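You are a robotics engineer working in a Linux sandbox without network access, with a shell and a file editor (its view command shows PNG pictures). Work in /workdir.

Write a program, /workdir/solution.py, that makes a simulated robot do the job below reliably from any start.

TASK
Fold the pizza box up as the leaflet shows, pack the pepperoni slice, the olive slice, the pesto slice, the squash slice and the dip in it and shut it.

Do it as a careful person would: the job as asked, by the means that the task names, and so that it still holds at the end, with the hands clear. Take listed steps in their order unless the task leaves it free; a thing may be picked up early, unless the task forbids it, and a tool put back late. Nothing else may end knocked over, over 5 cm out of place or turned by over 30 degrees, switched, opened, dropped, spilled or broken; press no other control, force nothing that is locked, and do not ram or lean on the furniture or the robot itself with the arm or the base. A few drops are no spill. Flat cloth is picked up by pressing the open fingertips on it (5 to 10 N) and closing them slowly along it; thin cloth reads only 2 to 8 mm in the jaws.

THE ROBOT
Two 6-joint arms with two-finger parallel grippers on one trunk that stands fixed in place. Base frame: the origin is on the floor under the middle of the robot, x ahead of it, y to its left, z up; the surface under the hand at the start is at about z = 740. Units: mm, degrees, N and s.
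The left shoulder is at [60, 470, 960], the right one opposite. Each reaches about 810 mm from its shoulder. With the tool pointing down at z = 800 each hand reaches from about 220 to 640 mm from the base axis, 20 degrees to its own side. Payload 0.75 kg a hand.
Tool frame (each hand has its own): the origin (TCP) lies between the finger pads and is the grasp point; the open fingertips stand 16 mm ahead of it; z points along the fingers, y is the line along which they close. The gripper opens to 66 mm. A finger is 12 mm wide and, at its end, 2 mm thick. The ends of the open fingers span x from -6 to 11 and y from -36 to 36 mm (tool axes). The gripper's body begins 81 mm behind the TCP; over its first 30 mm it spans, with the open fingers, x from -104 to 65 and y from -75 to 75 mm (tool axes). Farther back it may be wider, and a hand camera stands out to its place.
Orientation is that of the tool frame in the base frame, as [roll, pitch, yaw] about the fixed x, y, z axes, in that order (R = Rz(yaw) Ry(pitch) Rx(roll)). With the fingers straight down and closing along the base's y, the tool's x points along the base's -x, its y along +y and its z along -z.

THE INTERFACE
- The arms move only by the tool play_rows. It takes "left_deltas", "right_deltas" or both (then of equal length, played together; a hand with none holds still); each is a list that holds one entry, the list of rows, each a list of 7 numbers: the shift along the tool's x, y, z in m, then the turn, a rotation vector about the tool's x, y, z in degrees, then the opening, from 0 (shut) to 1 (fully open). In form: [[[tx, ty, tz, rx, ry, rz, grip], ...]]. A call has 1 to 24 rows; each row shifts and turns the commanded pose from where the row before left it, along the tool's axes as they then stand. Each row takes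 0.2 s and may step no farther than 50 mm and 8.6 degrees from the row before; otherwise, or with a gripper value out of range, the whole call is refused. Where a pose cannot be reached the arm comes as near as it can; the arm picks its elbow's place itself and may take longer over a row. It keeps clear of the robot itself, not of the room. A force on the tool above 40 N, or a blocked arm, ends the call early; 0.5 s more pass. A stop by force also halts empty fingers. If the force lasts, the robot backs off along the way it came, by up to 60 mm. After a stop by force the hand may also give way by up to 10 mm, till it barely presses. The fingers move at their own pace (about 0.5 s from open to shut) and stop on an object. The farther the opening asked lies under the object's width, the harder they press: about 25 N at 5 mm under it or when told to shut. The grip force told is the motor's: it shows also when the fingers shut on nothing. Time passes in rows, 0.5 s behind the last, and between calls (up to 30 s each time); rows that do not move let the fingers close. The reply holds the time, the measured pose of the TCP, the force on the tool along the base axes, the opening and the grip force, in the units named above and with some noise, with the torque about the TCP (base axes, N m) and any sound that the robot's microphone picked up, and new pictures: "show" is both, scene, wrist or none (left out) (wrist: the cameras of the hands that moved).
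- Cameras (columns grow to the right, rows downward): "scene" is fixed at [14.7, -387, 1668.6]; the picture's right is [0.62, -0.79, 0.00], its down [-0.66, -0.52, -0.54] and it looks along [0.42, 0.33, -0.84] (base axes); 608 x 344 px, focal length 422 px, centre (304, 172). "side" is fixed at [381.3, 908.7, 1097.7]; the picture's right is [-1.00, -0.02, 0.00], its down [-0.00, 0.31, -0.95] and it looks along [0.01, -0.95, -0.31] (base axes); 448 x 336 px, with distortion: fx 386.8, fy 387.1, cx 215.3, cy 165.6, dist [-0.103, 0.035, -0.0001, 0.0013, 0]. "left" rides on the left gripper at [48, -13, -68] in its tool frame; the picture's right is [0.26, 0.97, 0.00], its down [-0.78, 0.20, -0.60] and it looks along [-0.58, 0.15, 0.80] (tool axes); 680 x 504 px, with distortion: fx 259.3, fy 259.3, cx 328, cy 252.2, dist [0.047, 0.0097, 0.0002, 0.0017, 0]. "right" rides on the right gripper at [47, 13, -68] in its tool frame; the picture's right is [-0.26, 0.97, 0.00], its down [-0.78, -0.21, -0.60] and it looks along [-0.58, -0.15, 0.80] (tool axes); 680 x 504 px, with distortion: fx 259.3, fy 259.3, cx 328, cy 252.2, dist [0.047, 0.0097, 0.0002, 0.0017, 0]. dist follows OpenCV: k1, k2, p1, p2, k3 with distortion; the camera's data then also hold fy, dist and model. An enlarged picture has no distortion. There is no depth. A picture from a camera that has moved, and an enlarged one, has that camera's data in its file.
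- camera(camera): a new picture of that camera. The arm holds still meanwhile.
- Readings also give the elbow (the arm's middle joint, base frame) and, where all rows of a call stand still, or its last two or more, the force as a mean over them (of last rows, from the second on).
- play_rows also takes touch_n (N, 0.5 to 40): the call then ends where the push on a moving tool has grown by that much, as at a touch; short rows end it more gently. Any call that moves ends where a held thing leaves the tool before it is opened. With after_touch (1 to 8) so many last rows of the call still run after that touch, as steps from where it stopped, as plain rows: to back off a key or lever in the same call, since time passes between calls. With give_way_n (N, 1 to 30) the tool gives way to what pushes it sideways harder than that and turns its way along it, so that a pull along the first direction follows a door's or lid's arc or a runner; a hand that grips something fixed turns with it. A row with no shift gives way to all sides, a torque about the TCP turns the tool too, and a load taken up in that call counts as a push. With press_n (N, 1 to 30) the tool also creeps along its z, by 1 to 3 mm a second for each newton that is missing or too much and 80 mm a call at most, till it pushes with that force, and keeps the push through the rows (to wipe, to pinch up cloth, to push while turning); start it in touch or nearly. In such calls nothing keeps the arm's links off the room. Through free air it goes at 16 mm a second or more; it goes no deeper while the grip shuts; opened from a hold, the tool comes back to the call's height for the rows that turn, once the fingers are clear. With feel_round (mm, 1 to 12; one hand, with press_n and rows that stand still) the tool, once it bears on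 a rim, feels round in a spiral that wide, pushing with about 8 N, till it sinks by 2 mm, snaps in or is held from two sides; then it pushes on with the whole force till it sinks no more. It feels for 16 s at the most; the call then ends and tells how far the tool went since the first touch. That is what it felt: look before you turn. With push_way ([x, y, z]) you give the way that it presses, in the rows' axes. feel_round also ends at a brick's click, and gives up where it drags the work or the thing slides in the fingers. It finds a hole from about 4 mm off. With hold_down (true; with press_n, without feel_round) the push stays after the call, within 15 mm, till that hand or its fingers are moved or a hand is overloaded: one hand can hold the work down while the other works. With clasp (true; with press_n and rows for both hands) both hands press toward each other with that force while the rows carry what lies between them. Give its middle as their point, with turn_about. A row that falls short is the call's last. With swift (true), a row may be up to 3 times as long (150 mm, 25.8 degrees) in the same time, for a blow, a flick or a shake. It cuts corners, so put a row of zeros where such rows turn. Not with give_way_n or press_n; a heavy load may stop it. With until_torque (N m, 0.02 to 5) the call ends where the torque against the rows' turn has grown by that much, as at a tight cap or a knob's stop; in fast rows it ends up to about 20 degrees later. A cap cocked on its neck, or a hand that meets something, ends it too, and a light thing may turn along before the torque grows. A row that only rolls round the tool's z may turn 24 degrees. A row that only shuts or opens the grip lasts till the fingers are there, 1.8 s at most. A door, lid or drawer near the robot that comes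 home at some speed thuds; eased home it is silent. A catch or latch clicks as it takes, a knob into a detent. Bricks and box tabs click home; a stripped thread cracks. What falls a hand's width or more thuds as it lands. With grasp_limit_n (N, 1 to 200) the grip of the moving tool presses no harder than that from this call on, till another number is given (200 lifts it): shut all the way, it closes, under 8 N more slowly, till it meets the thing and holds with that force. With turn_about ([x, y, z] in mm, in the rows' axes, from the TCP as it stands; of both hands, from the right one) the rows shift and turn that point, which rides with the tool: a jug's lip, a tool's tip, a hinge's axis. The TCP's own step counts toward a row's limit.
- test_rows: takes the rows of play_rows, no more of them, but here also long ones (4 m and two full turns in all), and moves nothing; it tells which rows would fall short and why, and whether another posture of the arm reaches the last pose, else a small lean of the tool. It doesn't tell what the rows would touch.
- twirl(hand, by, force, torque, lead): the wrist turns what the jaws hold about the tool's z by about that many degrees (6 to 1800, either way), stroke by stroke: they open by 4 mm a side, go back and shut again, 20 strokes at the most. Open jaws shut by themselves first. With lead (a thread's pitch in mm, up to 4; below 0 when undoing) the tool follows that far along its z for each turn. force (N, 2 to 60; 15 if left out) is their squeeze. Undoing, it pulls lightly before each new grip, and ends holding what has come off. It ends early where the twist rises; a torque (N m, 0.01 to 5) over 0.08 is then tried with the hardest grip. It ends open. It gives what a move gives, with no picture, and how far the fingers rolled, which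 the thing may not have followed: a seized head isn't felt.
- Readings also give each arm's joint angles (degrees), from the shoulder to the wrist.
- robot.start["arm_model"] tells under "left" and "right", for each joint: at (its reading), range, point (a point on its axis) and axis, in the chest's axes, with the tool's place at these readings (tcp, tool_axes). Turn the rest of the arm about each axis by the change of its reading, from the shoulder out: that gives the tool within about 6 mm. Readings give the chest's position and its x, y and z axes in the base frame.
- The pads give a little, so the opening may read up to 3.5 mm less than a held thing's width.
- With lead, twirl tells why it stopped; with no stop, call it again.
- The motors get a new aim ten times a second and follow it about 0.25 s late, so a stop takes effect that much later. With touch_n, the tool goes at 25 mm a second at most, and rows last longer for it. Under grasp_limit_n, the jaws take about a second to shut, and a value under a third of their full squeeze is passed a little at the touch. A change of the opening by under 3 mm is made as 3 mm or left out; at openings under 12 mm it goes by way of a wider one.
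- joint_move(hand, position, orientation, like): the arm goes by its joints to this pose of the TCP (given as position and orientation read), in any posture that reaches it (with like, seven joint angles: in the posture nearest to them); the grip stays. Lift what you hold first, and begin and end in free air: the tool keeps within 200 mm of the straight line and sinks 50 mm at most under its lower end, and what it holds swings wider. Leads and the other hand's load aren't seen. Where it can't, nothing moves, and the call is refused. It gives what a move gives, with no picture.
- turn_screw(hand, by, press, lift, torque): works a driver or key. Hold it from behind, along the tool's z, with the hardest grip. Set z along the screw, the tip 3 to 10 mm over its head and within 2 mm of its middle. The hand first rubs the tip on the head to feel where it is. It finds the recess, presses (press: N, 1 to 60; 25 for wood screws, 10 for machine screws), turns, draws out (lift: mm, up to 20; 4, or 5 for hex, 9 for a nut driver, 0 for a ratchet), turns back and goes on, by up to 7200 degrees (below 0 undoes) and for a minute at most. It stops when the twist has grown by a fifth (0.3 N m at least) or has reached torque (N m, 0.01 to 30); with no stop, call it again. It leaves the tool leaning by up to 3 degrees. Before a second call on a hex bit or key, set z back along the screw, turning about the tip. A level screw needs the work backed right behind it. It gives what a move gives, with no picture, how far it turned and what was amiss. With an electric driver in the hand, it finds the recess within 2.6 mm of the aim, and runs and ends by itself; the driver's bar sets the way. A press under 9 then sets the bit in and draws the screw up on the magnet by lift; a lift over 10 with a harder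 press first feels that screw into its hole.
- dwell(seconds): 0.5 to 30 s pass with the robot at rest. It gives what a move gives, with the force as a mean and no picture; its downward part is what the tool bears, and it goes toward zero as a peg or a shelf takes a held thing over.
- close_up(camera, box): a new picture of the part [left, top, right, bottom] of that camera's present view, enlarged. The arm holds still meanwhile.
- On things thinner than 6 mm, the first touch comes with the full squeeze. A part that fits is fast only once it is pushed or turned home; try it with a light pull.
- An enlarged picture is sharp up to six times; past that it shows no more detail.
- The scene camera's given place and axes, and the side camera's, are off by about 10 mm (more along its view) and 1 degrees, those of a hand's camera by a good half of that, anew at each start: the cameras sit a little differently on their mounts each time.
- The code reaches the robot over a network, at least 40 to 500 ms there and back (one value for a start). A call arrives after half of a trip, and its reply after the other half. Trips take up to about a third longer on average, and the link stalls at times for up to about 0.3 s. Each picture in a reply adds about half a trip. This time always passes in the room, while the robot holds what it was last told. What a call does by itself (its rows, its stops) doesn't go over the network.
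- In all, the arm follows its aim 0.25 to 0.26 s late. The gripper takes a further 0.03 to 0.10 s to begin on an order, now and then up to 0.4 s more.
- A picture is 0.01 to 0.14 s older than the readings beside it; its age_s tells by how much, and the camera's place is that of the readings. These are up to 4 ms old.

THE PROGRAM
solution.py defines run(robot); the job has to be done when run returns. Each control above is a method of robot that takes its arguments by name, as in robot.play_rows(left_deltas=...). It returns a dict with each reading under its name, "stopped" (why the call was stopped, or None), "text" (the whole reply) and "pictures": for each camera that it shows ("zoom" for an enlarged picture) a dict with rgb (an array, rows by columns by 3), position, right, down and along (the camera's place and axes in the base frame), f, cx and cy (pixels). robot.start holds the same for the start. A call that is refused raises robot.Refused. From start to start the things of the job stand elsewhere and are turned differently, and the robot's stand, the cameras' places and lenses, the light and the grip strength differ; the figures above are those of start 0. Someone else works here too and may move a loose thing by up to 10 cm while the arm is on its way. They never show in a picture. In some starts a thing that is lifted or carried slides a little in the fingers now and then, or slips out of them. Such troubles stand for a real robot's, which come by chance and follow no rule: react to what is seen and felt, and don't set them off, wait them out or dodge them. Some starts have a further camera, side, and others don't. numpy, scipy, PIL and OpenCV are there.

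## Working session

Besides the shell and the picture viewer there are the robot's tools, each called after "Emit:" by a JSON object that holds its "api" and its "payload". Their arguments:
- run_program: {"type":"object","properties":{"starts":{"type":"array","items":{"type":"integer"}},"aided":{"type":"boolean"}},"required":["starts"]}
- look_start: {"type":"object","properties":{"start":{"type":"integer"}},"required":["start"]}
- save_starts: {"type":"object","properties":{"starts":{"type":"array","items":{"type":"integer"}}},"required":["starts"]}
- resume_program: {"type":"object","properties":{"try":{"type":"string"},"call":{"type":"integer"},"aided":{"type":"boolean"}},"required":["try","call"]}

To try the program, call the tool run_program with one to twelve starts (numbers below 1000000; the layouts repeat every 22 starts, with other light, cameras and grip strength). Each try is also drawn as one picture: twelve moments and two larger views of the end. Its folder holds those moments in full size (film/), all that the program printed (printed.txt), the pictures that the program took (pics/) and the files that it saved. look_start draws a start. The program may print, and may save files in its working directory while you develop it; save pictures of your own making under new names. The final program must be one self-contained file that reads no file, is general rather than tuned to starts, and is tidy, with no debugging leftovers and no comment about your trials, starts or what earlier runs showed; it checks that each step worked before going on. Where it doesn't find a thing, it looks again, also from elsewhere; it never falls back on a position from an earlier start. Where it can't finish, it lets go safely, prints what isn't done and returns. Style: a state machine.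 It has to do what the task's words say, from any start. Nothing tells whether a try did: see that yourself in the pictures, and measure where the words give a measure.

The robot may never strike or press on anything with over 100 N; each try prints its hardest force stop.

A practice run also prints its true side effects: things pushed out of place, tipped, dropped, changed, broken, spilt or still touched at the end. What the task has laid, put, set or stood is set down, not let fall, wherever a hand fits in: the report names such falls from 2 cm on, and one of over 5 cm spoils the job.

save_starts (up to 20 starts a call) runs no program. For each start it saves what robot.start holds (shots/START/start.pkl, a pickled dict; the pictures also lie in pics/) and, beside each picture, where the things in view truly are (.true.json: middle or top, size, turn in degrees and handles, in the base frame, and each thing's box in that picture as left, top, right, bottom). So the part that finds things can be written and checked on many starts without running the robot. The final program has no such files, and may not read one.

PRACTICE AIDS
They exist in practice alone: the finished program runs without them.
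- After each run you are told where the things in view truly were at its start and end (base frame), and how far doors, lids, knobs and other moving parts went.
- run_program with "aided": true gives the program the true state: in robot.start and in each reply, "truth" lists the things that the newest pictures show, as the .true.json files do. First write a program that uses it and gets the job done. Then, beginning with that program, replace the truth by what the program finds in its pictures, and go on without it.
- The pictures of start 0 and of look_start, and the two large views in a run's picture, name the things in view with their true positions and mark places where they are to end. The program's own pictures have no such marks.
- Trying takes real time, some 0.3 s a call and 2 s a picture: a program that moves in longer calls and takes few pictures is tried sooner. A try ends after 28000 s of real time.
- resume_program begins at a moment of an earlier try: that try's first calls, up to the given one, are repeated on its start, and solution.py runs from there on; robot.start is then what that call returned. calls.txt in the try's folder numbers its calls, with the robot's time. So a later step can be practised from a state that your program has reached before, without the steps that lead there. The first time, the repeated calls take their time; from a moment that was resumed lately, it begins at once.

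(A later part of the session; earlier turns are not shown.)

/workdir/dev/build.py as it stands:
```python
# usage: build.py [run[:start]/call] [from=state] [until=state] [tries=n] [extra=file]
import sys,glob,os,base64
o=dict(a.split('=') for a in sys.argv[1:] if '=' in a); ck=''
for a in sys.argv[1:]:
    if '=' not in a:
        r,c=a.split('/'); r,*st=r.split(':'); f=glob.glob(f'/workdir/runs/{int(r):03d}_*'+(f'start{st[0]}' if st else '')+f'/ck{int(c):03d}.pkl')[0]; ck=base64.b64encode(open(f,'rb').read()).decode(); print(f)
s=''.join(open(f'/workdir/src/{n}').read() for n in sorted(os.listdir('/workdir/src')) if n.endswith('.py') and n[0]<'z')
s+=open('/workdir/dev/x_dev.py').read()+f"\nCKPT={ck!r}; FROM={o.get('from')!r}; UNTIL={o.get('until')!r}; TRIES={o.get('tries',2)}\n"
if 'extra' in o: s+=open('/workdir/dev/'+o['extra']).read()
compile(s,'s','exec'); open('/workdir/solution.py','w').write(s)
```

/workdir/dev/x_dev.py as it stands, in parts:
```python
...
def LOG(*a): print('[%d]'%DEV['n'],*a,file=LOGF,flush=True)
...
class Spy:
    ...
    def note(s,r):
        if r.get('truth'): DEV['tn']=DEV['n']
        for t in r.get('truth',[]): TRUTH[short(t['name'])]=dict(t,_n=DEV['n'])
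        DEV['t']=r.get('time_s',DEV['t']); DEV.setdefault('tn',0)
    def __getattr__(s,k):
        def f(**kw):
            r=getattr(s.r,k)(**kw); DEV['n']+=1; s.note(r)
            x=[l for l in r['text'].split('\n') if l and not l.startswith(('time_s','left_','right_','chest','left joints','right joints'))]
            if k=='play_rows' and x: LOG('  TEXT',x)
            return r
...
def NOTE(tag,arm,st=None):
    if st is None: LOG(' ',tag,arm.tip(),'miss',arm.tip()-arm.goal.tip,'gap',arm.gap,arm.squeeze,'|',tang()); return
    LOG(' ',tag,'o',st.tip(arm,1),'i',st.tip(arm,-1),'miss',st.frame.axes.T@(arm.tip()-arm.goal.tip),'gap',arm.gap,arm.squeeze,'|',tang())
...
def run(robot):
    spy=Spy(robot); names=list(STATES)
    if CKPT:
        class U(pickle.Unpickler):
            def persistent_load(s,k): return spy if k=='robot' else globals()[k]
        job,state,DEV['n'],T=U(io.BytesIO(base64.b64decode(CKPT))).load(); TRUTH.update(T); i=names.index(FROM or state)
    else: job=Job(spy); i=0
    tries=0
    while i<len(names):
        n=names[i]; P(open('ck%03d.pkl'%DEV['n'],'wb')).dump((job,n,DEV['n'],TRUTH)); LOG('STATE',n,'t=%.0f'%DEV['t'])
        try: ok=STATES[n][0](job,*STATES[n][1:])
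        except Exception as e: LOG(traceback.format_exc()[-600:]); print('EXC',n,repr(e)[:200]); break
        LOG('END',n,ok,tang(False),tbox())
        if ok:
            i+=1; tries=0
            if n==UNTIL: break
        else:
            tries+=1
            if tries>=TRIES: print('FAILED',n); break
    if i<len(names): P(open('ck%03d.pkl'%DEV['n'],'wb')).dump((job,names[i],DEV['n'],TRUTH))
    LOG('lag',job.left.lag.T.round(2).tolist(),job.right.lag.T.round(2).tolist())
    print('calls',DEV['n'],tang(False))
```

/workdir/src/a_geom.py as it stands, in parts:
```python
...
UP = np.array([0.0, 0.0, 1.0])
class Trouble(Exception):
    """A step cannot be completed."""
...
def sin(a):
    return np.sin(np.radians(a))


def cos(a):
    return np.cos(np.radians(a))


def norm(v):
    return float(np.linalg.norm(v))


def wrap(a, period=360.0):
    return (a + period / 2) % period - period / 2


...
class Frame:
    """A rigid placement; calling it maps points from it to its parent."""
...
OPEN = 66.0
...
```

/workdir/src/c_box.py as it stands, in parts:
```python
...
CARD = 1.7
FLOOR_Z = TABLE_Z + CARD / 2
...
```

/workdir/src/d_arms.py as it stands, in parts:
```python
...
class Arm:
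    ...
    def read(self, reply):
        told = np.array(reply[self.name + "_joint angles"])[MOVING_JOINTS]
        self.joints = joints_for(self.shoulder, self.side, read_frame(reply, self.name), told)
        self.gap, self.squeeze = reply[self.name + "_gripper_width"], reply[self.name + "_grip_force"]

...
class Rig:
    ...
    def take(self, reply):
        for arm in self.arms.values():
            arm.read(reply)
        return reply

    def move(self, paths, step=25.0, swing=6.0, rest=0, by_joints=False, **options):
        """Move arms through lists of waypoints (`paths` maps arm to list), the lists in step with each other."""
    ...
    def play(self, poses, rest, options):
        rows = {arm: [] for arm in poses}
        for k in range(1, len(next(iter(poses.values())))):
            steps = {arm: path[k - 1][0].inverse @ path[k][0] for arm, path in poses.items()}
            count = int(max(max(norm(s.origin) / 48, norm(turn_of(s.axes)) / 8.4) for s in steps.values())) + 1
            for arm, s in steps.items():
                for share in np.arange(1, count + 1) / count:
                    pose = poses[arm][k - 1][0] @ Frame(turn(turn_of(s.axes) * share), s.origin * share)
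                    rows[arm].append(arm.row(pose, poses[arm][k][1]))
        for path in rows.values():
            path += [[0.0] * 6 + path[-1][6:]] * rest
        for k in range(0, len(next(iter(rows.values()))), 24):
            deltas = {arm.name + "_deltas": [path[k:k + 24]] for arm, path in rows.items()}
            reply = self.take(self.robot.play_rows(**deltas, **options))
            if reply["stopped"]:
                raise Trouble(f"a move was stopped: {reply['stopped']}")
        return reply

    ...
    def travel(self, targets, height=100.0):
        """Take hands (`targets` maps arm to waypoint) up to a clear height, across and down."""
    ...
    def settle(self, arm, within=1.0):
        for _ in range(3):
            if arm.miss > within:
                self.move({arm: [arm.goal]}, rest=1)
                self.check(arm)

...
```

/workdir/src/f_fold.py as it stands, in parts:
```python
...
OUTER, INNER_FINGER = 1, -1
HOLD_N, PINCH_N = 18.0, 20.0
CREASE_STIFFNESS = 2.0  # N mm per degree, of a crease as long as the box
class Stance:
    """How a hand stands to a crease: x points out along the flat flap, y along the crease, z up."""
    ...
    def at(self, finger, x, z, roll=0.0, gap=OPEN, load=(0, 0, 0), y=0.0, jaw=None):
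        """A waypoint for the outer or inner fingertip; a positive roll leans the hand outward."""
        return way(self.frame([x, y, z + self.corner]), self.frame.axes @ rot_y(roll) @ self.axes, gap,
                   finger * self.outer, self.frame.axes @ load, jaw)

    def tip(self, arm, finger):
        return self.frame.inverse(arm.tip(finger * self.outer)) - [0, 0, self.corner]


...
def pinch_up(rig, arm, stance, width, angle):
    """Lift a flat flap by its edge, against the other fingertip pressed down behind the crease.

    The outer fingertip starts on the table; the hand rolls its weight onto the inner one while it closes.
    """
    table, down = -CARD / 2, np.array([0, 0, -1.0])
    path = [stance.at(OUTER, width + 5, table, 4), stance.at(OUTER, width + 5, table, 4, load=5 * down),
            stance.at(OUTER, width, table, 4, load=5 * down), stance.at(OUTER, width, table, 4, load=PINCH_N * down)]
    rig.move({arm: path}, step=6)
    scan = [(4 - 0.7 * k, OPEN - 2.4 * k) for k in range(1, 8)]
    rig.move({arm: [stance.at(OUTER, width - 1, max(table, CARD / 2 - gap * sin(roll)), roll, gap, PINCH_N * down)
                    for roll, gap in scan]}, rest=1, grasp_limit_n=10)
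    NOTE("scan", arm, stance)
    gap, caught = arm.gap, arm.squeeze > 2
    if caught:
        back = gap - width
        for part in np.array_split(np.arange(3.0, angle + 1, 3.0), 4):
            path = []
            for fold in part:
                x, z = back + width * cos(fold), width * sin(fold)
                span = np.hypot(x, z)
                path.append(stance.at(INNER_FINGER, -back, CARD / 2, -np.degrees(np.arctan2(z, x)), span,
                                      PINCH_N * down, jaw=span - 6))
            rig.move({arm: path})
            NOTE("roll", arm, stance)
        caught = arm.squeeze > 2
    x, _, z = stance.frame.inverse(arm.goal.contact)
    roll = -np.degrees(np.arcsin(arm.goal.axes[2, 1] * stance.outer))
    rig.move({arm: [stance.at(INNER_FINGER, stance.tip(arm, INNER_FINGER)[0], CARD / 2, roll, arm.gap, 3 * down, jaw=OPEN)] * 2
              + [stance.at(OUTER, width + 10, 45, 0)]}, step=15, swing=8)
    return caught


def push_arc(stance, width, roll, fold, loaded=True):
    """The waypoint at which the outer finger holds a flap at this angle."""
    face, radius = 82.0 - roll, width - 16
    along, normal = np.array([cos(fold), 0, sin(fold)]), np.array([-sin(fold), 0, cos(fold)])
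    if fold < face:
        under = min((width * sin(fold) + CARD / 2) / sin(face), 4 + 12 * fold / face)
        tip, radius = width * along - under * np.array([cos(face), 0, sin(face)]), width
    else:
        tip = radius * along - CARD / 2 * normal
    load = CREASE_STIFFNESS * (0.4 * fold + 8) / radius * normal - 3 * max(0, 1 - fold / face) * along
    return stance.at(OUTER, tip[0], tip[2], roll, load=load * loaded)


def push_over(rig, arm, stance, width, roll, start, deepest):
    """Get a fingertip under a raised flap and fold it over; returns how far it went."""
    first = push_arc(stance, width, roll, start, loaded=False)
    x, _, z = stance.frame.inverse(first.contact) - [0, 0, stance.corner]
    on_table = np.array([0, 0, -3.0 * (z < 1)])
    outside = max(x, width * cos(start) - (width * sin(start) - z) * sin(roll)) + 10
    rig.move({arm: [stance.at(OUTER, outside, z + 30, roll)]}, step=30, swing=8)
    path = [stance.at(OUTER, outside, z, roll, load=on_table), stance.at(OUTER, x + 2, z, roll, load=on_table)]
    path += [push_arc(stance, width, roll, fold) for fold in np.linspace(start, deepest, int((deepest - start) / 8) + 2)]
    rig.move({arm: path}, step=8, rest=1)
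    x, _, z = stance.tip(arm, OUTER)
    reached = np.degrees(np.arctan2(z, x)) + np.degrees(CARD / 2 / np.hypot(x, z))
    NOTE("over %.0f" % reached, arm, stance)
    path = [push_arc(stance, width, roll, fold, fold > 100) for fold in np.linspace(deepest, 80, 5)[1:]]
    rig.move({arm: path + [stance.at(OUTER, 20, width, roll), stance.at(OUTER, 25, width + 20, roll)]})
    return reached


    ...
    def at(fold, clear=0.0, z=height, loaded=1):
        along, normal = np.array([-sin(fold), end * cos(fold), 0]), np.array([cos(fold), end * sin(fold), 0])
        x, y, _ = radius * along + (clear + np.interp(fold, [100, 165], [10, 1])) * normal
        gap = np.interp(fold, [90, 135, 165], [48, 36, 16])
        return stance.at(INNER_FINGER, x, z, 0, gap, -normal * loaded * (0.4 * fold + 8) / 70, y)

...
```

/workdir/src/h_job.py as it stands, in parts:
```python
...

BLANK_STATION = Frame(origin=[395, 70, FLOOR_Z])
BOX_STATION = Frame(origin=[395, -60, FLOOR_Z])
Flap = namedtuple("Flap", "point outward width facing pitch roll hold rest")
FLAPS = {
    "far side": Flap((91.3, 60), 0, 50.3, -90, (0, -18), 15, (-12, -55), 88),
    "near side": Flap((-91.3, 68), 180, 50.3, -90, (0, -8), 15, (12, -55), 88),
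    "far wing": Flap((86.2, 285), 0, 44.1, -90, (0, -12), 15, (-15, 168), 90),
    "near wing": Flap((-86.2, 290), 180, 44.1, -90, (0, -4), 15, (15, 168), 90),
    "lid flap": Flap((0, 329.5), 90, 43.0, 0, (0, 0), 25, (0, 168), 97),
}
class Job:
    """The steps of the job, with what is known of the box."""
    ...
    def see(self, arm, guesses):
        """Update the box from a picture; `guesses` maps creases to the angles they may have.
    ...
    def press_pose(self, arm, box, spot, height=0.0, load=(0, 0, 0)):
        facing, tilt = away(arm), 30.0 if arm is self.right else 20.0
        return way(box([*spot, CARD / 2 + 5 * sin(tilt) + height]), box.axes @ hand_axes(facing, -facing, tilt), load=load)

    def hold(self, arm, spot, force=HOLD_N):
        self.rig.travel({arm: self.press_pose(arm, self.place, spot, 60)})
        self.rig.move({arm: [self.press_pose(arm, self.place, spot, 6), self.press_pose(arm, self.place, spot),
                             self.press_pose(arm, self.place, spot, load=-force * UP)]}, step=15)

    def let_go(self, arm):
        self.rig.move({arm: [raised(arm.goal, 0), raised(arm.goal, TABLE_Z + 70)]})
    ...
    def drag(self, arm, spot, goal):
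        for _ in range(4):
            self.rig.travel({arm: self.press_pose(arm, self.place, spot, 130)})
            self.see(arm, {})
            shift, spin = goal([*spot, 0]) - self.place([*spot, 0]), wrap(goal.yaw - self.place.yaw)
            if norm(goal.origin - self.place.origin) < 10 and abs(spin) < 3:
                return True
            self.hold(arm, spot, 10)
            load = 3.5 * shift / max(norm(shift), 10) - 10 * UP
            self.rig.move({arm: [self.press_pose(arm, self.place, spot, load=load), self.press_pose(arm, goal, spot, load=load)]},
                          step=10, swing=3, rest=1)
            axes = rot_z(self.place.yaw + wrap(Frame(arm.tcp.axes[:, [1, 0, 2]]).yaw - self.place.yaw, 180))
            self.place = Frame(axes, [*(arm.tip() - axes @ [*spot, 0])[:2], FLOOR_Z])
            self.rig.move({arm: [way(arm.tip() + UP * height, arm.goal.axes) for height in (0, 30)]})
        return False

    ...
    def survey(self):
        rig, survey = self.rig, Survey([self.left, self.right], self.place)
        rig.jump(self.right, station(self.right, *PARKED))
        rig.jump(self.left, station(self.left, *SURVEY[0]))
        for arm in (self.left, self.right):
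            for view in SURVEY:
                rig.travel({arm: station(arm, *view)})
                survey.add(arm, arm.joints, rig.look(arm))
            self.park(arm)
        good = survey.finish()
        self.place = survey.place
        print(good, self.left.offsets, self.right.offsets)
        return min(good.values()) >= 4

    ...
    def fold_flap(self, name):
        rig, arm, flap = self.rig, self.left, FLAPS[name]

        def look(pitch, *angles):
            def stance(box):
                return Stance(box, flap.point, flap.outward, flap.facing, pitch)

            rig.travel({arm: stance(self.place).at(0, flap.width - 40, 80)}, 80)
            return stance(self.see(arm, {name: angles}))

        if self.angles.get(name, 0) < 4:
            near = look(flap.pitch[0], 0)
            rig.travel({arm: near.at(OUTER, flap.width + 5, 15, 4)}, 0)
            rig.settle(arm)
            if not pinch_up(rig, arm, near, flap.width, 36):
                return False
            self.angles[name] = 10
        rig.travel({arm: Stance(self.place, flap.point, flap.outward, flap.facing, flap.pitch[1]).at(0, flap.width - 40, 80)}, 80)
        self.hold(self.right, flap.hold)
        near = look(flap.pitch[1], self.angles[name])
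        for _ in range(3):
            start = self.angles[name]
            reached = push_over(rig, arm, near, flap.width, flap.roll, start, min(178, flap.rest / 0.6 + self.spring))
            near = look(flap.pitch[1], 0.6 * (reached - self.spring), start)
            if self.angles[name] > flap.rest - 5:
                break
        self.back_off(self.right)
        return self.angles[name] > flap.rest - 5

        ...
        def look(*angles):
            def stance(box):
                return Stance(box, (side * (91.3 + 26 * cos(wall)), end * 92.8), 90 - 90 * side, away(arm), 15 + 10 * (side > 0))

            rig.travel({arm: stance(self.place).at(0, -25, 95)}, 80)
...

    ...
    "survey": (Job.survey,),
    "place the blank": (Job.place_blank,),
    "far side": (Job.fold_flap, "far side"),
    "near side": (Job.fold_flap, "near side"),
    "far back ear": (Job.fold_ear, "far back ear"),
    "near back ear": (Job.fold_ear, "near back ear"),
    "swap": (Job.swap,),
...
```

Emit:
{"api": "run_program", "payload": {"starts": [8], "aided": true}}

```text
start 8: the program ran to its end; ended at 198 s after 88 calls; force stops 0; side effects: none; picture: runs/019_start8/film.png
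truly, at the start (base frame, mm): pizza box middle [355.0, 49.0, 741.0], turned 3.0 degrees; pepperoni slice middle [326.0, -290.0, 759.0], turned -89.0 degrees; pizza box inside top [355.0, 50.0, 742.0], turned 3.0 degrees; olive slice middle [332.0, -380.0, 759.0], turned -88.0 degrees; pesto slice middle [434.0, -284.0, 759.0], turned -84.0 degrees; squash slice middle [440.0, -374.0, 759.0], turned -88.0 degrees; dip middle [539.0, -323.0, 760.0], turned -87.0 degrees; pizza box left front ear middle [245.0, -78.0, 741.0], turned to -0.0 degrees (shut 90.0, open 0.0); pizza box front wall middle [361.0, -72.0, 741.0], turned to -0.0 degrees (shut 90.0, open 0.0); pizza box left side middle [239.0, 44.0, 741.0], turned to 0.0 degrees (shut 90.0, open 0.0); pizza box wall top middle [362.0, -100.0, 741.0], turned to -0.0 degrees (shut 90.0, open 0.0); pizza box inner wall middle [363.0, -128.0, 741.0], turned to -0.0 degrees (shut 90.0, open 0.0); pizza box right front ear middle [477.0, -68.0, 741.0], turned to -0.0 degrees (shut 90.0, open 0.0); pizza box right side middle [472.0, 54.0, 741.0], turned to 0.0 degrees (shut 90.0, open 0.0); pizza box left back ear middle [234.0, 164.0, 741.0], turned to 0.0 degrees (shut 90.0, open 0.0); pizza box back wall middle [350.0, 170.0, 741.0], turned to -0.0 degrees (shut 90.0, open 0.0)
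truly, at the end (base frame, mm): pizza box middle [387.0, 59.0, 741.0], turned 2.0 degrees; pepperoni slice middle [326.0, -290.0, 759.0], turned -89.0 degrees; pizza box inside top [387.0, 60.0, 743.0], turned 2.0 degrees; olive slice middle [332.0, -380.0, 759.0], turned -88.0 degrees; pesto slice middle [434.0, -284.0, 759.0], turned -84.0 degrees; squash slice middle [440.0, -374.0, 759.0], turned -88.0 degrees; dip middle [539.0, -323.0, 760.0], turned -87.0 degrees; pizza box right back ear middle [480.0, 182.0, 766.0], turned to -3.7 degrees (shut 90.0, open 0.0); pizza box right side middle [482.0, 62.0, 766.0], turned to 82.0 degrees (shut 90.0, open 0.0); pizza box wall top middle [391.0, -90.0, 741.0], turned to -0.0 degrees (shut 90.0, open 0.0); pizza box inner wall middle [392.0, -118.0, 741.0], turned to -0.0 degrees (shut 90.0, open 0.0); pizza box front wall middle [390.0, -62.0, 741.0], turned to 0.0 degrees (shut 90.0, open 0.0); pizza box right front ear middle [487.0, -60.0, 766.0], turned to -3.8 degrees (shut 90.0, open 0.0); pizza box back wall middle [383.0, 180.0, 741.0], turned to -0.0 degrees (shut 90.0, open 0.0); pizza box left front ear middle [274.0, -66.0, 741.0], turned to 0.0 degrees (shut 90.0, open 0.0); pizza box right lid wing middle [487.0, 303.0, 741.0], turned to 0.0 degrees (shut 90.0, open 0.0)
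truly, parts that move: pizza box left front ear turns from 90 (shut) to 0 (open) degrees: -0 at the start, -0 to -0 on the way, 0 at the end; pizza box front wall turns from 90 (shut) to 0 (open) degrees: -0 at the start, -0 to 0.1 on the way, 0 at the end; pizza box left side turns from 90 (shut) to 0 (open) degrees: 0 at the start, 0 to 0 on the way, 0 at the end; pizza box wall top turns from 90 (shut) to 0 (open) degrees: -0 at the start, -0 to -0 on the way, -0 at the end; pizza box inner wall turns from 90 (shut) to 0 (open) degrees: -0 at the start, -0 to -0 on the way, -0 at the end; pizza box right front ear turns from 90 (shut) to 0 (open) degrees: -0 at the start, -15.9 to -0 on the way, -3.8 at the end; pizza box right side turns from 90 (shut) to 0 (open) degrees: 0 at the start, 0 to 143.8 on the way, 82 at the end; pizza box left back ear turns from 90 (shut) to 0 (open) degrees: 0 at the start, 0 to 0 on the way, 0 at the end
{<<run_path>.Arm object at 0x7fea846a97f0>: np.int64(6), <<run_path>.Arm object at 0x7fea841c5d10>: np.int64(6)} [ 1.6  0.3  0.1 -4.8  0.6 -1.3] [-0.4  0.   0.1  0.9  0.7  1.9]
FAILED far side
calls 88 ffe=-4 fs=82 fbe=-4
```

```bash
cd /workdir/runs/019_start8; cat log.txt; ls *.jpg *.pkl | tr '\n' ' '
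```

```text
[0] STATE survey t=0
[30] END survey True  ([355.0, 49.0], 3.0, 0)
[30] STATE place the blank t=73
[32]  see l 113 160 [352.8  53. ] 2.7  | T ([355.0, 49.0], 3.0, 0) 
[38]  see l 152 152 [390.1  61.5] 1.0  | T ([393.0, 57.0], 1.0, 0) 
[38] END place the blank True  ([393.0, 57.0], 1.0, 0)
[38] STATE far side t=94
[41]  see l 94 95 [390.3  58.3] 1.0 fs=0 | T ([393.0, 57.0], 1.0, 0) 
[47]   scan o [49.4  3.9  0.7] i [-8.2  3.3  1. ] miss [-4.1  3.6 -0.4] gap 57.6 8.2 | fs=3
[48]   roll o [48.7  3.6  8.3] i [-8.3  3.   1. ] miss [-1.   3.3 -0.1] gap 57.5 8.0 | fs=11
[49]   roll o [46.5  3.4 16.3] i [-8.3  3.1  1.6] miss [-1.2  3.2  0.3] gap 56.8 8.1 | fs=20
[50]   roll o [39.3  3.2 21.4] i [-8.   3.   1.6] miss [-3.1  3.1 -0.8] gap 51.2 0.0 | fs=4
[51]   roll o [35.7  3.  28.1] i [-8.   2.9  1.8] miss [-2.9  3.  -0.7] gap 51.0 0.0 | fs=4
[52] END far side False fs=4 ([393.0, 57.0], 1.0, 0)
[52] STATE far side t=124
[54]  see l 92 93 [390.   57.6] 0.8 fs=5 | T ([393.0, 57.0], 1.0, 0) fs=4
[60]   scan o [48.8  4.8  0.8] i [-9.9  4.9  1.1] miss [-5.3  4.9 -0.3] gap 58.7 8.3 | fs=7
[61]   roll o [47.7  4.8  8.6] i [-9.9  4.9  1.3] miss [-1.8  4.9  0.2] gap 58.1 7.8 | fs=16
[62]   roll o [45.2  4.8 16.4] i [-10.4   5.    1.6] miss [-2.3  4.9  0.4] gap 57.5 8.6 | fs=25
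[63]   roll o [40.7  5.3 22.5] i [-8.1  5.4  1.8] miss [-1.9  5.4 -0.1] gap 53.0 4.7 | fs=30
[64]   roll o [36.9  5.1 28.2] i [-8.4  5.3  1.7] miss [-1.9  5.2 -0.7] gap 52.5 2.3 | fs=39
[70]  see l 80 89 [385.6  59.7] 1.1 fs=14 | T ([388.0, 58.0], 1.0, 0) fs=14
[73]   over 144 o [-28.1  -1.1  21.5] i [-92.   -0.7  37.9] miss [ 3.9 -0.9  9. ] gap 66.0 0.0 | ffe=-9 fs=141 fbe=-9
[76]  see l 73 83 [383.7  60. ] 2.0 fs=75 | T ([386.0, 59.0], 2.0, 0) fs=76
[78]   over 143 o [-26.3  -2.   20.7] i [-89.9  -2.   36.8] miss [ 5.9 -2.   8.1] gap 65.6 0.0 | ffe=-12 fs=143 fbe=-12
[81]  see l 62 81 [384.   59.8] 2.1 fs=79 | T ([386.0, 59.0], 2.0, 0) ffe=-3 fs=80 fbe=-3
[83]   over 143 o [-27.5  -1.9  21.5] i [-91.1  -2.   37.9] miss [ 4.7 -2.   9. ] gap 65.6 0.1 | ffe=-16 fs=144 fbe=-16
[86]  see l 59 80 [384.   60.4] 2.1 fs=82 | T ([386.0, 59.0], 2.0, 0) ffe=-4 fs=82 fbe=-4
[88] END far side False ffe=-4 fs=82 fbe=-4 ([387.0, 59.0], 2.0, 0)
[88] lag [[0.13, -1.03, -0.44, 0.01, -0.09, 0.16], [0.06, 0.73, 0.33, 0.17, 0.2, 0.13]] [[0.05, -0.83, -0.43, -0.11, -0.04, 0.33], [0.07, 0.59, 0.34, 0.09, 0.03, 0.18]]
ck000.pkl ck030.pkl ck038.pkl ck052.pkl ck088.pkl v032.jpg v032.pkl v038.jpg v038.pkl v041.jpg v041.pkl v054.jpg v054.pkl v070.jpg v070.pkl v076.jpg v076.pkl v081.jpg v081.pkl v086.jpg v086.pkl 
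```

```bash
cd /workdir/src
python3 - <<'EOF'
s=open('f_fold.py').read()
i=s.index('    scan = [(4'); j=s.index('def push_arc')
s=s[:i]+'''    path = []
    for k in range(1, 7):
        roll, jaw = 4 - 0.75 * k, OPEN - 2.8 * k
        gap = max(jaw, PINCH_GAP)
        path.append(stance.at(OUTER, width - 1, max(table, CARD / 2 - gap * sin(roll)), roll, gap, PINCH_N * down, jaw=jaw))
    back = PINCH_GAP - width
    for fold in np.arange(4.0, angle + 1, 4.0):
        x, z = back + width * cos(fold), width * sin(fold)
        roll = -np.degrees(np.arctan2(z, x))
        path.append(stance.at(INNER_FINGER, -back, CARD / 2, roll, np.hypot(x, z), PINCH_N * down, jaw=jaw - 1))
    rig.move({arm: path}, grasp_limit_n=10)
    NOTE("pinch", arm, stance)
    rig.move({arm: [stance.at(INNER_FINGER, -back, CARD / 2, roll, PINCH_GAP, jaw=OPEN),
                    stance.at(INNER_FINGER, -back, 4, roll), stance.at(INNER_FINGER, -back, 35, roll / 2)]}, step=15, swing=8)


'''+s[j:]
s=s.replace("HOLD_N, PINCH_N = 18.0, 20.0","HOLD_N, PINCH_N, PINCH_GAP = 18.0, 20.0, 58.0")
s=s.replace("def push_over(rig, arm, stance, width, roll, start, deepest):","def push_over(rig, arm, stance, width, roll, start, deepest, linger=0):")
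s=s.replace('''    x, _, z = stance.tip(arm, OUTER)
    reached''','''    if linger:
        rig.take(rig.robot.dwell(seconds=linger))
    x, _, z = stance.tip(arm, OUTER)
    reached''')
open('f_fold.py','w').write(s)
s=open('h_job.py').read()
s=s.replace('"point outward width facing pitch roll hold rest"','"point outward width facing pitch roll hold rest deepest"')
s=s.replace("-55), 88)","-55), 80, 141)").replace("168), 90)","168), 90, 175)").replace("168), 97)","168), 97, 178)")
i=s.index('        if self.angles.get(name, 0) < 4:'); j=s.index('        rig.travel({arm: Stance(self.place, flap.point')
s=s[:i]+'''        for _ in range(4):
            near = look(flap.pitch[0], self.angles.get(name, 0) + 3)
            if self.angles[name] > 7:
                break
            rig.travel({arm: near.at(OUTER, flap.width + 5, 15, 4)}, 0)
            rig.settle(arm)
            pinch_up(rig, arm, near, flap.width, 36)
        else:
            return False
'''+s[j:]
s=s.replace("min(178, flap.rest / 0.6 + self.spring))","min(flap.deepest, flap.rest / 0.6 + self.spring), LINGER.pop(0))")
s=s.replace("        print(good, self.left.offsets, self.right.offsets)\n","        LOG(list(good.values()), self.left.offsets, self.right.offsets)\n")
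s=s.replace("if self.angles[name] > flap.rest - 5:\n                break","if self.angles[name] > flap.rest + 5:\n                break")
open('h_job.py','w').write(s)
EOF
cd ../dev; echo "LINGER=[0,20,30]+[0]*20" > ex.py; python3 build.py 19/88 from="near side" until="near front ear" extra=ex.py
```

```text
/workdir/runs/019_start8/ck088.pkl
```

Emit:
{"api": "resume_program", "payload": {"try": "019_start8", "call": 88, "aided": true}}

```text
start 8: the program ran to its end; ended at 252 s after 29 calls; force stops 0; side effects: pizza is still touched; picture: runs/020_start8/film.png
truly, at the start (base frame, mm): pizza box middle [355.0, 49.0, 741.0], turned 3.0 degrees; pepperoni slice middle [326.0, -290.0, 759.0], turned -89.0 degrees; pizza box inside top [355.0, 50.0, 742.0], turned 3.0 degrees; olive slice middle [332.0, -380.0, 759.0], turned -88.0 degrees; pesto slice middle [434.0, -284.0, 759.0], turned -84.0 degrees; squash slice middle [440.0, -374.0, 759.0], turned -88.0 degrees; dip middle [539.0, -323.0, 760.0], turned -87.0 degrees; pizza box left front ear middle [245.0, -78.0, 741.0], turned to -0.0 degrees (shut 90.0, open 0.0); pizza box front wall middle [361.0, -72.0, 741.0], turned to -0.0 degrees (shut 90.0, open 0.0); pizza box left side middle [239.0, 44.0, 741.0], turned to 0.0 degrees (shut 90.0, open 0.0); pizza box wall top middle [362.0, -100.0, 741.0], turned to -0.0 degrees (shut 90.0, open 0.0); pizza box inner wall middle [363.0, -128.0, 741.0], turned to -0.0 degrees (shut 90.0, open 0.0); pizza box right front ear middle [477.0, -68.0, 741.0], turned to -0.0 degrees (shut 90.0, open 0.0); pizza box right side middle [472.0, 54.0, 741.0], turned to 0.0 degrees (shut 90.0, open 0.0); pizza box left back ear middle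 [234.0, 164.0, 741.0], turned to 0.0 degrees (shut 90.0, open 0.0); pizza box back wall middle [350.0, 170.0, 741.0], turned to -0.0 degrees (shut 90.0, open 0.0)
truly, at the end (base frame, mm): pizza box middle [390.0, 57.0, 741.0], turned 2.0 degrees; pepperoni slice middle [326.0, -290.0, 759.0], turned -89.0 degrees; pizza box inside top [390.0, 59.0, 742.0], turned 2.0 degrees; olive slice middle [332.0, -380.0, 759.0], turned -88.0 degrees; pesto slice middle [434.0, -284.0, 759.0], turned -84.0 degrees; squash slice middle [440.0, -374.0, 759.0], turned -88.0 degrees; dip middle [539.0, -323.0, 760.0], turned -87.0 degrees; pizza box front wall middle [395.0, -64.0, 741.0], turned to 0.1 degrees (shut 90.0, open 0.0); pizza box left back ear middle [271.0, 174.0, 748.0], turned to 0.0 degrees (shut 90.0, open 0.0); pizza box wall top middle [395.0, -92.0, 741.0], turned to -0.0 degrees (shut 90.0, open 0.0); pizza box left side middle [275.0, 53.0, 748.0], turned to 14.4 degrees (shut 90.0, open 0.0); pizza box right front ear middle [491.0, -61.0, 766.0], turned to -3.8 degrees (shut 90.0, open 0.0); pizza box right side middle [485.0, 60.0, 766.0], turned to 81.9 degrees (shut 90.0, open 0.0); pizza box inner wall middle [396.0, -119.0, 741.0], turned to -0.0 degrees (shut 90.0, open 0.0); pizza box left front ear middle [279.0, -68.0, 748.0], turned to 0.0 degrees (shut 90.0, open 0.0); pizza box back wall middle [386.0, 178.0, 741.0], turned to 0.1 degrees (shut 90.0, open 0.0)
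truly, parts that move: pizza box left front ear turns from 90 (shut) to 0 (open) degrees: -0 at the start, -0 to -0 on the way, 0 at the end; pizza box front wall turns from 90 (shut) to 0 (open) degrees: -0 at the start, -0 to 0.1 on the way, 0.1 at the end; pizza box left side turns from 90 (shut) to 0 (open) degrees: 0 at the start, 0 to 38.1 on the way, 14.4 at the end; pizza box wall top turns from 90 (shut) to 0 (open) degrees: -0 at the start, -0 to -0 on the way, -0 at the end; pizza box inner wall turns from 90 (shut) to 0 (open) degrees: -0 at the start, -0 to -0 on the way, -0 at the end; pizza box right front ear turns from 90 (shut) to 0 (open) degrees: -0 at the start, -15.9 to -0 on the way, -3.8 at the end; pizza box right side turns from 90 (shut) to 0 (open) degrees: 0 at the start, 0 to 143.8 on the way, 81.9 at the end; pizza box left back ear turns from 90 (shut) to 0 (open) degrees: 0 at the start, 0 to 0 on the way, 0 at the end
EXC near side Trouble('the left hand did not get to its place')
calls 117 fbe=-4 fs=82 ffe=-4 ns=14
```

```bash
cd /workdir/runs/020_start8; cat log.txt; tail -8 calls.txt
```

```text
[88] STATE near side t=198
[90]  see l 115 117 [383.3  61.7] 1.7 fs=82 ns=0 | T ([387.0, 59.0], 2.0, 0) ffe=-4
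[96]   pinch o [37.5  1.1 24.9] i [-3.3  1.1  0.8] miss [ 0.6  1.1 -2.8] gap 47.4 0.0 | ffe=-4 ns=3
[99]  see l 115 117 [384.7  61.2] 1.7 fs=82 ns=3 | T ([388.0, 58.0], 2.0, 0) ffe=-4 ns=3
[105]   pinch o [40.6  0.3 27.3] i [-3.2  0.8  0.9] miss [ 2.2  0.6 -1.5] gap 51.2 7.9 | ffe=-4 ns=38
[108]  see l 117 119 [387.   60.2] 1.9 fs=82 ns=14 | T ([390.0, 57.0], 2.0, 0) ffe=-4 ns=14
[113]  see l 103 114 [387.6  60.6] 2.0 fs=82 ns=14 | T ([390.0, 57.0], 2.0, 0) fs=82 ffe=-4 ns=14
[115]   TEXT ["left hand out of reach, approached as far as the arm can: row 4 (row 4: the arm would meet the robot's body; short by 3.0 mm and 0.0 degrees)"]
[115]   over 11 o [56.5  0.  10. ] i [-7.3 -0.3 27.1] miss [ 82.6  -0.1 -12.3] gap 66.0 0.0 | fs=82 ffe=-4 ns=14
[116]   TEXT ["left hand out of reach, approached as far as the arm can: row 3 (row 3: the arm would meet the robot's body; short by 17.0 mm and 1.0 degrees)"]
[117]         ~~~~~~~~~~~~^^^^^^^^^^^^^^^^^^^^
  File "solution.py", line 952, in fold_flap
    near = look(flap.pitch[1], 0.6 * (reached - self.spring), start)
  File "solution.py", line 934, in look
    rig.travel({arm: stance(self.place).at(0, flap.width - 40, 80)}, 80)
    ~~~~~~~~~~^^^^^^^^^^^^^^^^^^^^^^^^^^^^^^^^^^^^^^^^^^^^^^^^^^^^^^^^^^
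  File "solution.py", line 587, in travel
    self.check(*targets)
    ~~~~~~~~~~^^^^^^^^^^
  File "solution.py", line 592, in check
    raise Trouble(f"the {arm.name} hand did not get to its place")
<run_path>.Trouble: the left hand did not get to its place

[117] lag [[-0.21, -1.11, -0.51, 0.09, 0.27, -0.12], [0.07, 0.7, 0.32, 0.18, 0.23, 0.14]] [[-0.01, -0.94, -0.41, 0.09, -0.36, 0.19], [0.07, 0.58, 0.34, 0.1, 0.05, 0.18]]
110 240.1 s play_rows
111 242.8 s play_rows
112 244.5 s play_rows
113 244.9 s camera
114 246.6 s play_rows
115 248.2 s play_rows
116 249.8 s play_rows
117 251.8 s play_rows
```

View /workdir/runs/020_start8/film.png

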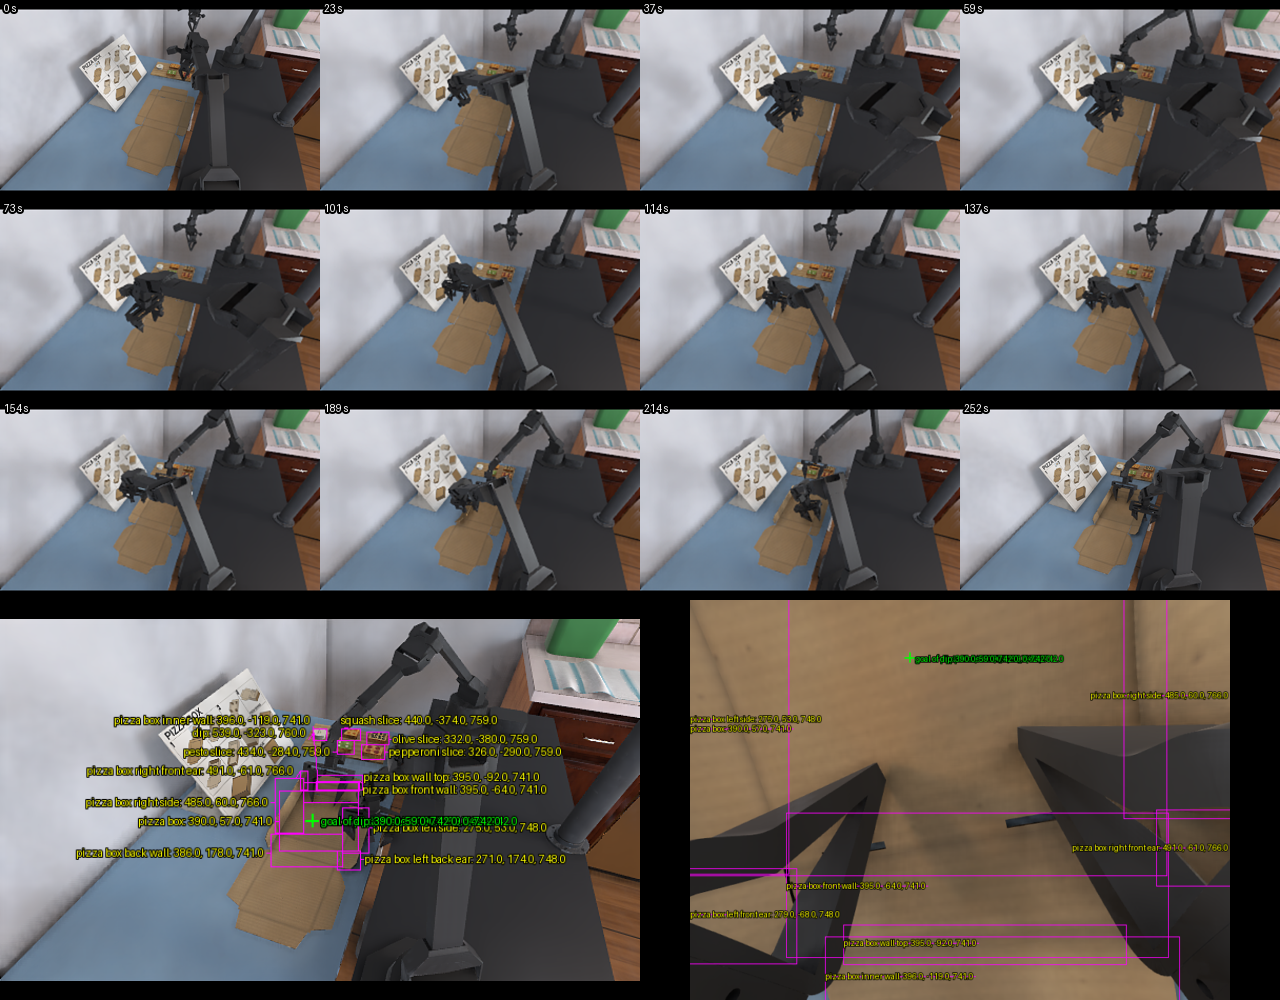

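```bash
cd /workdir/src
python3 - <<'EOF'
s=open('d_arms.py').read()
s=s.replace('''            if reply["stopped"]:
                raise Trouble(f"a move was stopped: {reply['stopped']}")
''','''            if reply["stopped"] or "out of reach" in reply["text"]:
                raise Trouble(f"a move was cut short: {reply['stopped'] or 'out of reach'}")
''')
open('d_arms.py','w').write(s)
s=open('h_job.py').read()
s=s.replace('rest deepest"','rest deepest station"')
s=s.replace("(-12, -55), 80, 141)","(-12, -55), 80, 141, (398, 70))").replace("(12, -55), 80, 141)","(12, -55), 80, 141, (422, 70))")
s=s.replace("(-15, 168), 90, 175)","(-15, 168), 90, 175, (398, -60))").replace("(15, 168), 90, 175)","(0, 168), 90, 175, (412, -60))").replace("97, 178)","97, 178, (400, -60))")
s=s.replace('''        for _ in range(4):
            near = look(''','''        if not self.drag(self.left, (0, 60), Frame(origin=[*flap.station, FLOOR_Z])):
            return False
        for _ in range(4):
            near = look(''')
s=s.replace('''        for _ in range(4):
            self.rig.travel({arm: self.press_pose(arm, self.place, spot, 130)})
            self.see(arm, {})
            shift, spin = goal([*spot, 0]) - self.place([*spot, 0]), wrap(goal.yaw - self.place.yaw)
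            if norm(goal.origin - self.place.origin) < 10 and abs(spin) < 3:
                return True
''','''        def there():
            return norm((goal.origin - self.place.origin) / [7, 15, 99]) < 1 and abs(goal.yaw - self.place.yaw) < 3

        for attempt in range(5):
            if attempt == 0 and there():
                return True
            self.rig.travel({arm: self.press_pose(arm, self.place, spot, 110)})
            self.see(arm, {})
            if there():
                return True
            shift = goal([*spot, 0]) - self.place([*spot, 0])
''')
s=s.replace("load = 3.5 * shift","load = 4.2 * shift")
s=s.replace('''    "place the blank": (Job.place_blank,),
    "far side": (Job.fold_flap, "far side"),
    "near side": (Job.fold_flap, "near side"),
''','''    "far side": (Job.fold_flap, "far side"),
    "near side": (Job.fold_flap, "near side"),
    "place the blank": (Job.place_blank,),
''')
s=s.replace("origin=[395, 70, FLOOR_Z]","origin=[405, 70, FLOOR_Z]")
open('h_job.py','w').write(s)
s=open('f_fold.py').read()
s=s.replace("rig.move({arm: path}, grasp_limit_n=10)","rig.move({arm: path}, grasp_limit_n=LIMIT)")
open('f_fold.py','w').write(s)
EOF
cd ../dev; echo "LINGER=[0,20,30]+[0]*20; LIMIT=5" > ex.py; python3 build.py 19/88 from="near side" until="near front ear" extra=ex.py
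```

```text
/workdir/runs/019_start8/ck088.pkl
```

Emit:
{"api": "resume_program", "payload": {"try": "019_start8", "call": 88, "aided": true}}

```text
start 8: the program ran to its end; ended at 238 s after 19 calls; force stops 1, the hardest at 46 N; side effects: pizza is still touched; picture: runs/021_start8/film.png
truly, at the start (base frame, mm): pizza box middle [355.0, 49.0, 741.0], turned 3.0 degrees; pepperoni slice middle [326.0, -290.0, 759.0], turned -89.0 degrees; pizza box inside top [355.0, 50.0, 742.0], turned 3.0 degrees; olive slice middle [332.0, -380.0, 759.0], turned -88.0 degrees; pesto slice middle [434.0, -284.0, 759.0], turned -84.0 degrees; squash slice middle [440.0, -374.0, 759.0], turned -88.0 degrees; dip middle [539.0, -323.0, 760.0], turned -87.0 degrees; pizza box left front ear middle [245.0, -78.0, 741.0], turned to -0.0 degrees (shut 90.0, open 0.0); pizza box front wall middle [361.0, -72.0, 741.0], turned to -0.0 degrees (shut 90.0, open 0.0); pizza box left side middle [239.0, 44.0, 741.0], turned to 0.0 degrees (shut 90.0, open 0.0); pizza box wall top middle [362.0, -100.0, 741.0], turned to -0.0 degrees (shut 90.0, open 0.0); pizza box inner wall middle [363.0, -128.0, 741.0], turned to -0.0 degrees (shut 90.0, open 0.0); pizza box right front ear middle [477.0, -68.0, 741.0], turned to -0.0 degrees (shut 90.0, open 0.0); pizza box right side middle [472.0, 54.0, 741.0], turned to 0.0 degrees (shut 90.0, open 0.0); pizza box left back ear middle [234.0, 164.0, 741.0], turned to 0.0 degrees (shut 90.0, open 0.0); pizza box back wall middle [350.0, 170.0, 741.0], turned to -0.0 degrees (shut 90.0, open 0.0)
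truly, at the end (base frame, mm): pizza box middle [429.0, 62.0, 741.0], turned 2.0 degrees; pepperoni slice middle [326.0, -290.0, 759.0], turned -89.0 degrees; pizza box inside top [429.0, 64.0, 742.0], turned 2.0 degrees; olive slice middle [332.0, -380.0, 759.0], turned -88.0 degrees; pesto slice middle [434.0, -284.0, 759.0], turned -84.0 degrees; squash slice middle [440.0, -374.0, 759.0], turned -88.0 degrees; dip middle [539.0, -323.0, 760.0], turned -87.0 degrees; pizza box left back ear middle [310.0, 179.0, 747.0], turned to 0.1 degrees (shut 90.0, open 0.0); pizza box left side middle [313.0, 59.0, 747.0], turned to 13.0 degrees (shut 90.0, open 0.0); pizza box back wall middle [426.0, 183.0, 741.0], turned to 0.1 degrees (shut 90.0, open 0.0); pizza box wall top middle [434.0, -87.0, 741.0], turned to -0.0 degrees (shut 90.0, open 0.0); pizza box inner wall middle [434.0, -114.0, 741.0], turned to -0.0 degrees (shut 90.0, open 0.0); pizza box left front ear middle [317.0, -63.0, 747.0], turned to 0.0 degrees (shut 90.0, open 0.0); pizza box front wall middle [433.0, -59.0, 741.0], turned to 0.1 degrees (shut 90.0, open 0.0); pizza box left lid wing middle [315.0, 300.0, 741.0], turned to 0.0 degrees (shut 90.0, open 0.0); pizza box right front ear middle [530.0, -57.0, 766.0], turned to -3.8 degrees (shut 90.0, open 0.0)
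truly, parts that move: pizza box left front ear turns from 90 (shut) to 0 (open) degrees: -0 at the start, -0 to -0 on the way, 0 at the end; pizza box front wall turns from 90 (shut) to 0 (open) degrees: -0 at the start, -0 to 0.1 on the way, 0.1 at the end; pizza box left side turns from 90 (shut) to 0 (open) degrees: 0 at the start, 0 to 35.7 on the way, 13 at the end; pizza box wall top turns from 90 (shut) to 0 (open) degrees: -0 at the start, -0 to -0 on the way, -0 at the end; pizza box inner wall turns from 90 (shut) to 0 (open) degrees: -0 at the start, -0 to -0 on the way, -0 at the end; pizza box right front ear turns from 90 (shut) to 0 (open) degrees: -0 at the start, -3.8 to -0 on the way, -3.8 at the end; pizza box right side turns from 90 (shut) to 0 (open) degrees: 0 at the start, 0 to 82 on the way, 81.7 at the end; pizza box left back ear turns from 90 (shut) to 0 (open) degrees: 0 at the start, 0 to 0.1 on the way, 0.1 at the end
EXC near side Trouble('a move was cut short: stopped in row 2 (left hand): the force on the tool passed its limit at 46 N (the readings are from after the stop); the commanded pose is now the measured one')
calls 107 fbe=-4 fs=82 ffe=-4 ns=13
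```

```bash
cd /workdir/runs/021_start8; cat log.txt
```

```text
[88] STATE near side t=198
[91]  see l 149 156 [383.7  62.6] 1.8 fs=82 | T ([387.0, 59.0], 2.0, 0) fbe=-4 fs=82 ffe=-4
[97]  see l 148 156 [424.8  66.8] 1.4 fs=82 | T ([428.0, 63.0], 1.0, 0) fbe=-4 fs=82 ffe=-4
[100]  see l 109 118 [424.7  66. ] 1.4 fs=82 ns=-0 | T ([428.0, 63.0], 1.0, 0) ffe=-4
[106]   pinch o [40.7  0.4 27.8] i [-4.5  0.8  0.8] miss [ 1.6  0.6 -1.4] gap 52.7 6.3 | ffe=-4 ns=36
[107]   TEXT ['stops so far: 1, the hardest at 46 N', 'stopped in row 2 (left hand): the force on the tool passed its limit at 46 N (the readings are from after the stop); the commanded pose is now the measured one']
[107] 2)]}, step=15, swing=8)
                    ^^^^^^^^^^^^^^^^^^^^^^^^^^^^^^^^^^^^^^^^^^^^^^^^^^^^^^^^^^^^^^^^^^^^^^^^^^^^^^^^^^^^^^^^^^^^^^^^^^^^^^^^^^
  File "solution.py", line 552, in move
    return self.play(poses, rest, options)
           ~~~~~~~~~^^^^^^^^^^^^^^^^^^^^^^
  File "solution.py", line 569, in play
    raise Trouble(f"a move was cut short: {reply['stopped'] or 'out of reach'}")
<run_path>.Trouble: a move was cut short: stopped in row 2 (left hand): the force on the tool passed its limit at 46 N (the readings are from after the stop); the commanded pose is now the measured one

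[107] lag [[-0.23, -1.05, -0.41, 0.02, 0.03, -0.21], [0.07, 0.73, 0.32, 0.17, 0.19, 0.18]] [[0.05, -0.83, -0.43, -0.11, -0.04, 0.33], [0.07, 0.59, 0.34, 0.09, 0.03, 0.18]]
```

```bash
cd /workdir/src
python3 - <<'EOF'
s=open('f_fold.py').read()
s=s.replace("grasp_limit_n=LIMIT","grasp_limit_n=5").replace("18.0, 20.0, 58.0","16.0, 15.0, 58.0")
s=s.replace('''[stance.at(INNER_FINGER, -back, CARD / 2, roll, PINCH_GAP, jaw=OPEN),
                    stance.at(INNER_FINGER, -back, 4, roll), stance.at(INNER_FINGER, -back, 35, roll / 2)]}''','''[stance.at(INNER_FINGER, -back, CARD / 2, roll, PINCH_GAP, jaw=jaw),
                    stance.at(INNER_FINGER, -back, 4, roll), stance.at(INNER_FINGER, -back, 35, roll / 2)]}''')
open('f_fold.py','w').write(s)
s=open('../dev/x_dev.py').read()
s=s.replace("        DEV['t']=r.get","        DEV.update({h:np.array(r[h+'_ft_force']).round() for h in('left','right') if h+'_ft_force' in r})\n        DEV['t']=r.get")
s=s.replace("arm.gap,arm.squeeze,'|'","arm.gap,arm.squeeze,'F',DEV[arm.name],'|'")
s=s.replace("LOG(traceback.format_exc()[-600:])","LOG([(f.name,f.lineno) for f in traceback.extract_tb(e.__traceback__)],repr(e)[:200])")
open('../dev/x_dev.py','w').write(s)
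s=open('h_job.py').read()
s=s.replace('''self.press_pose(arm, self.place, spot, load=-force * UP)]}, step=15)
''','''self.press_pose(arm, self.place, spot, load=-force * UP)]}, step=15)
        NOTE("hold", arm)
''')
open('h_job.py','w').write(s)
EOF
cd ../dev; python3 build.py 19/88 from="near side" until="near front ear" extra=ex.py
```

```text
/workdir/runs/019_start8/ck088.pkl
```

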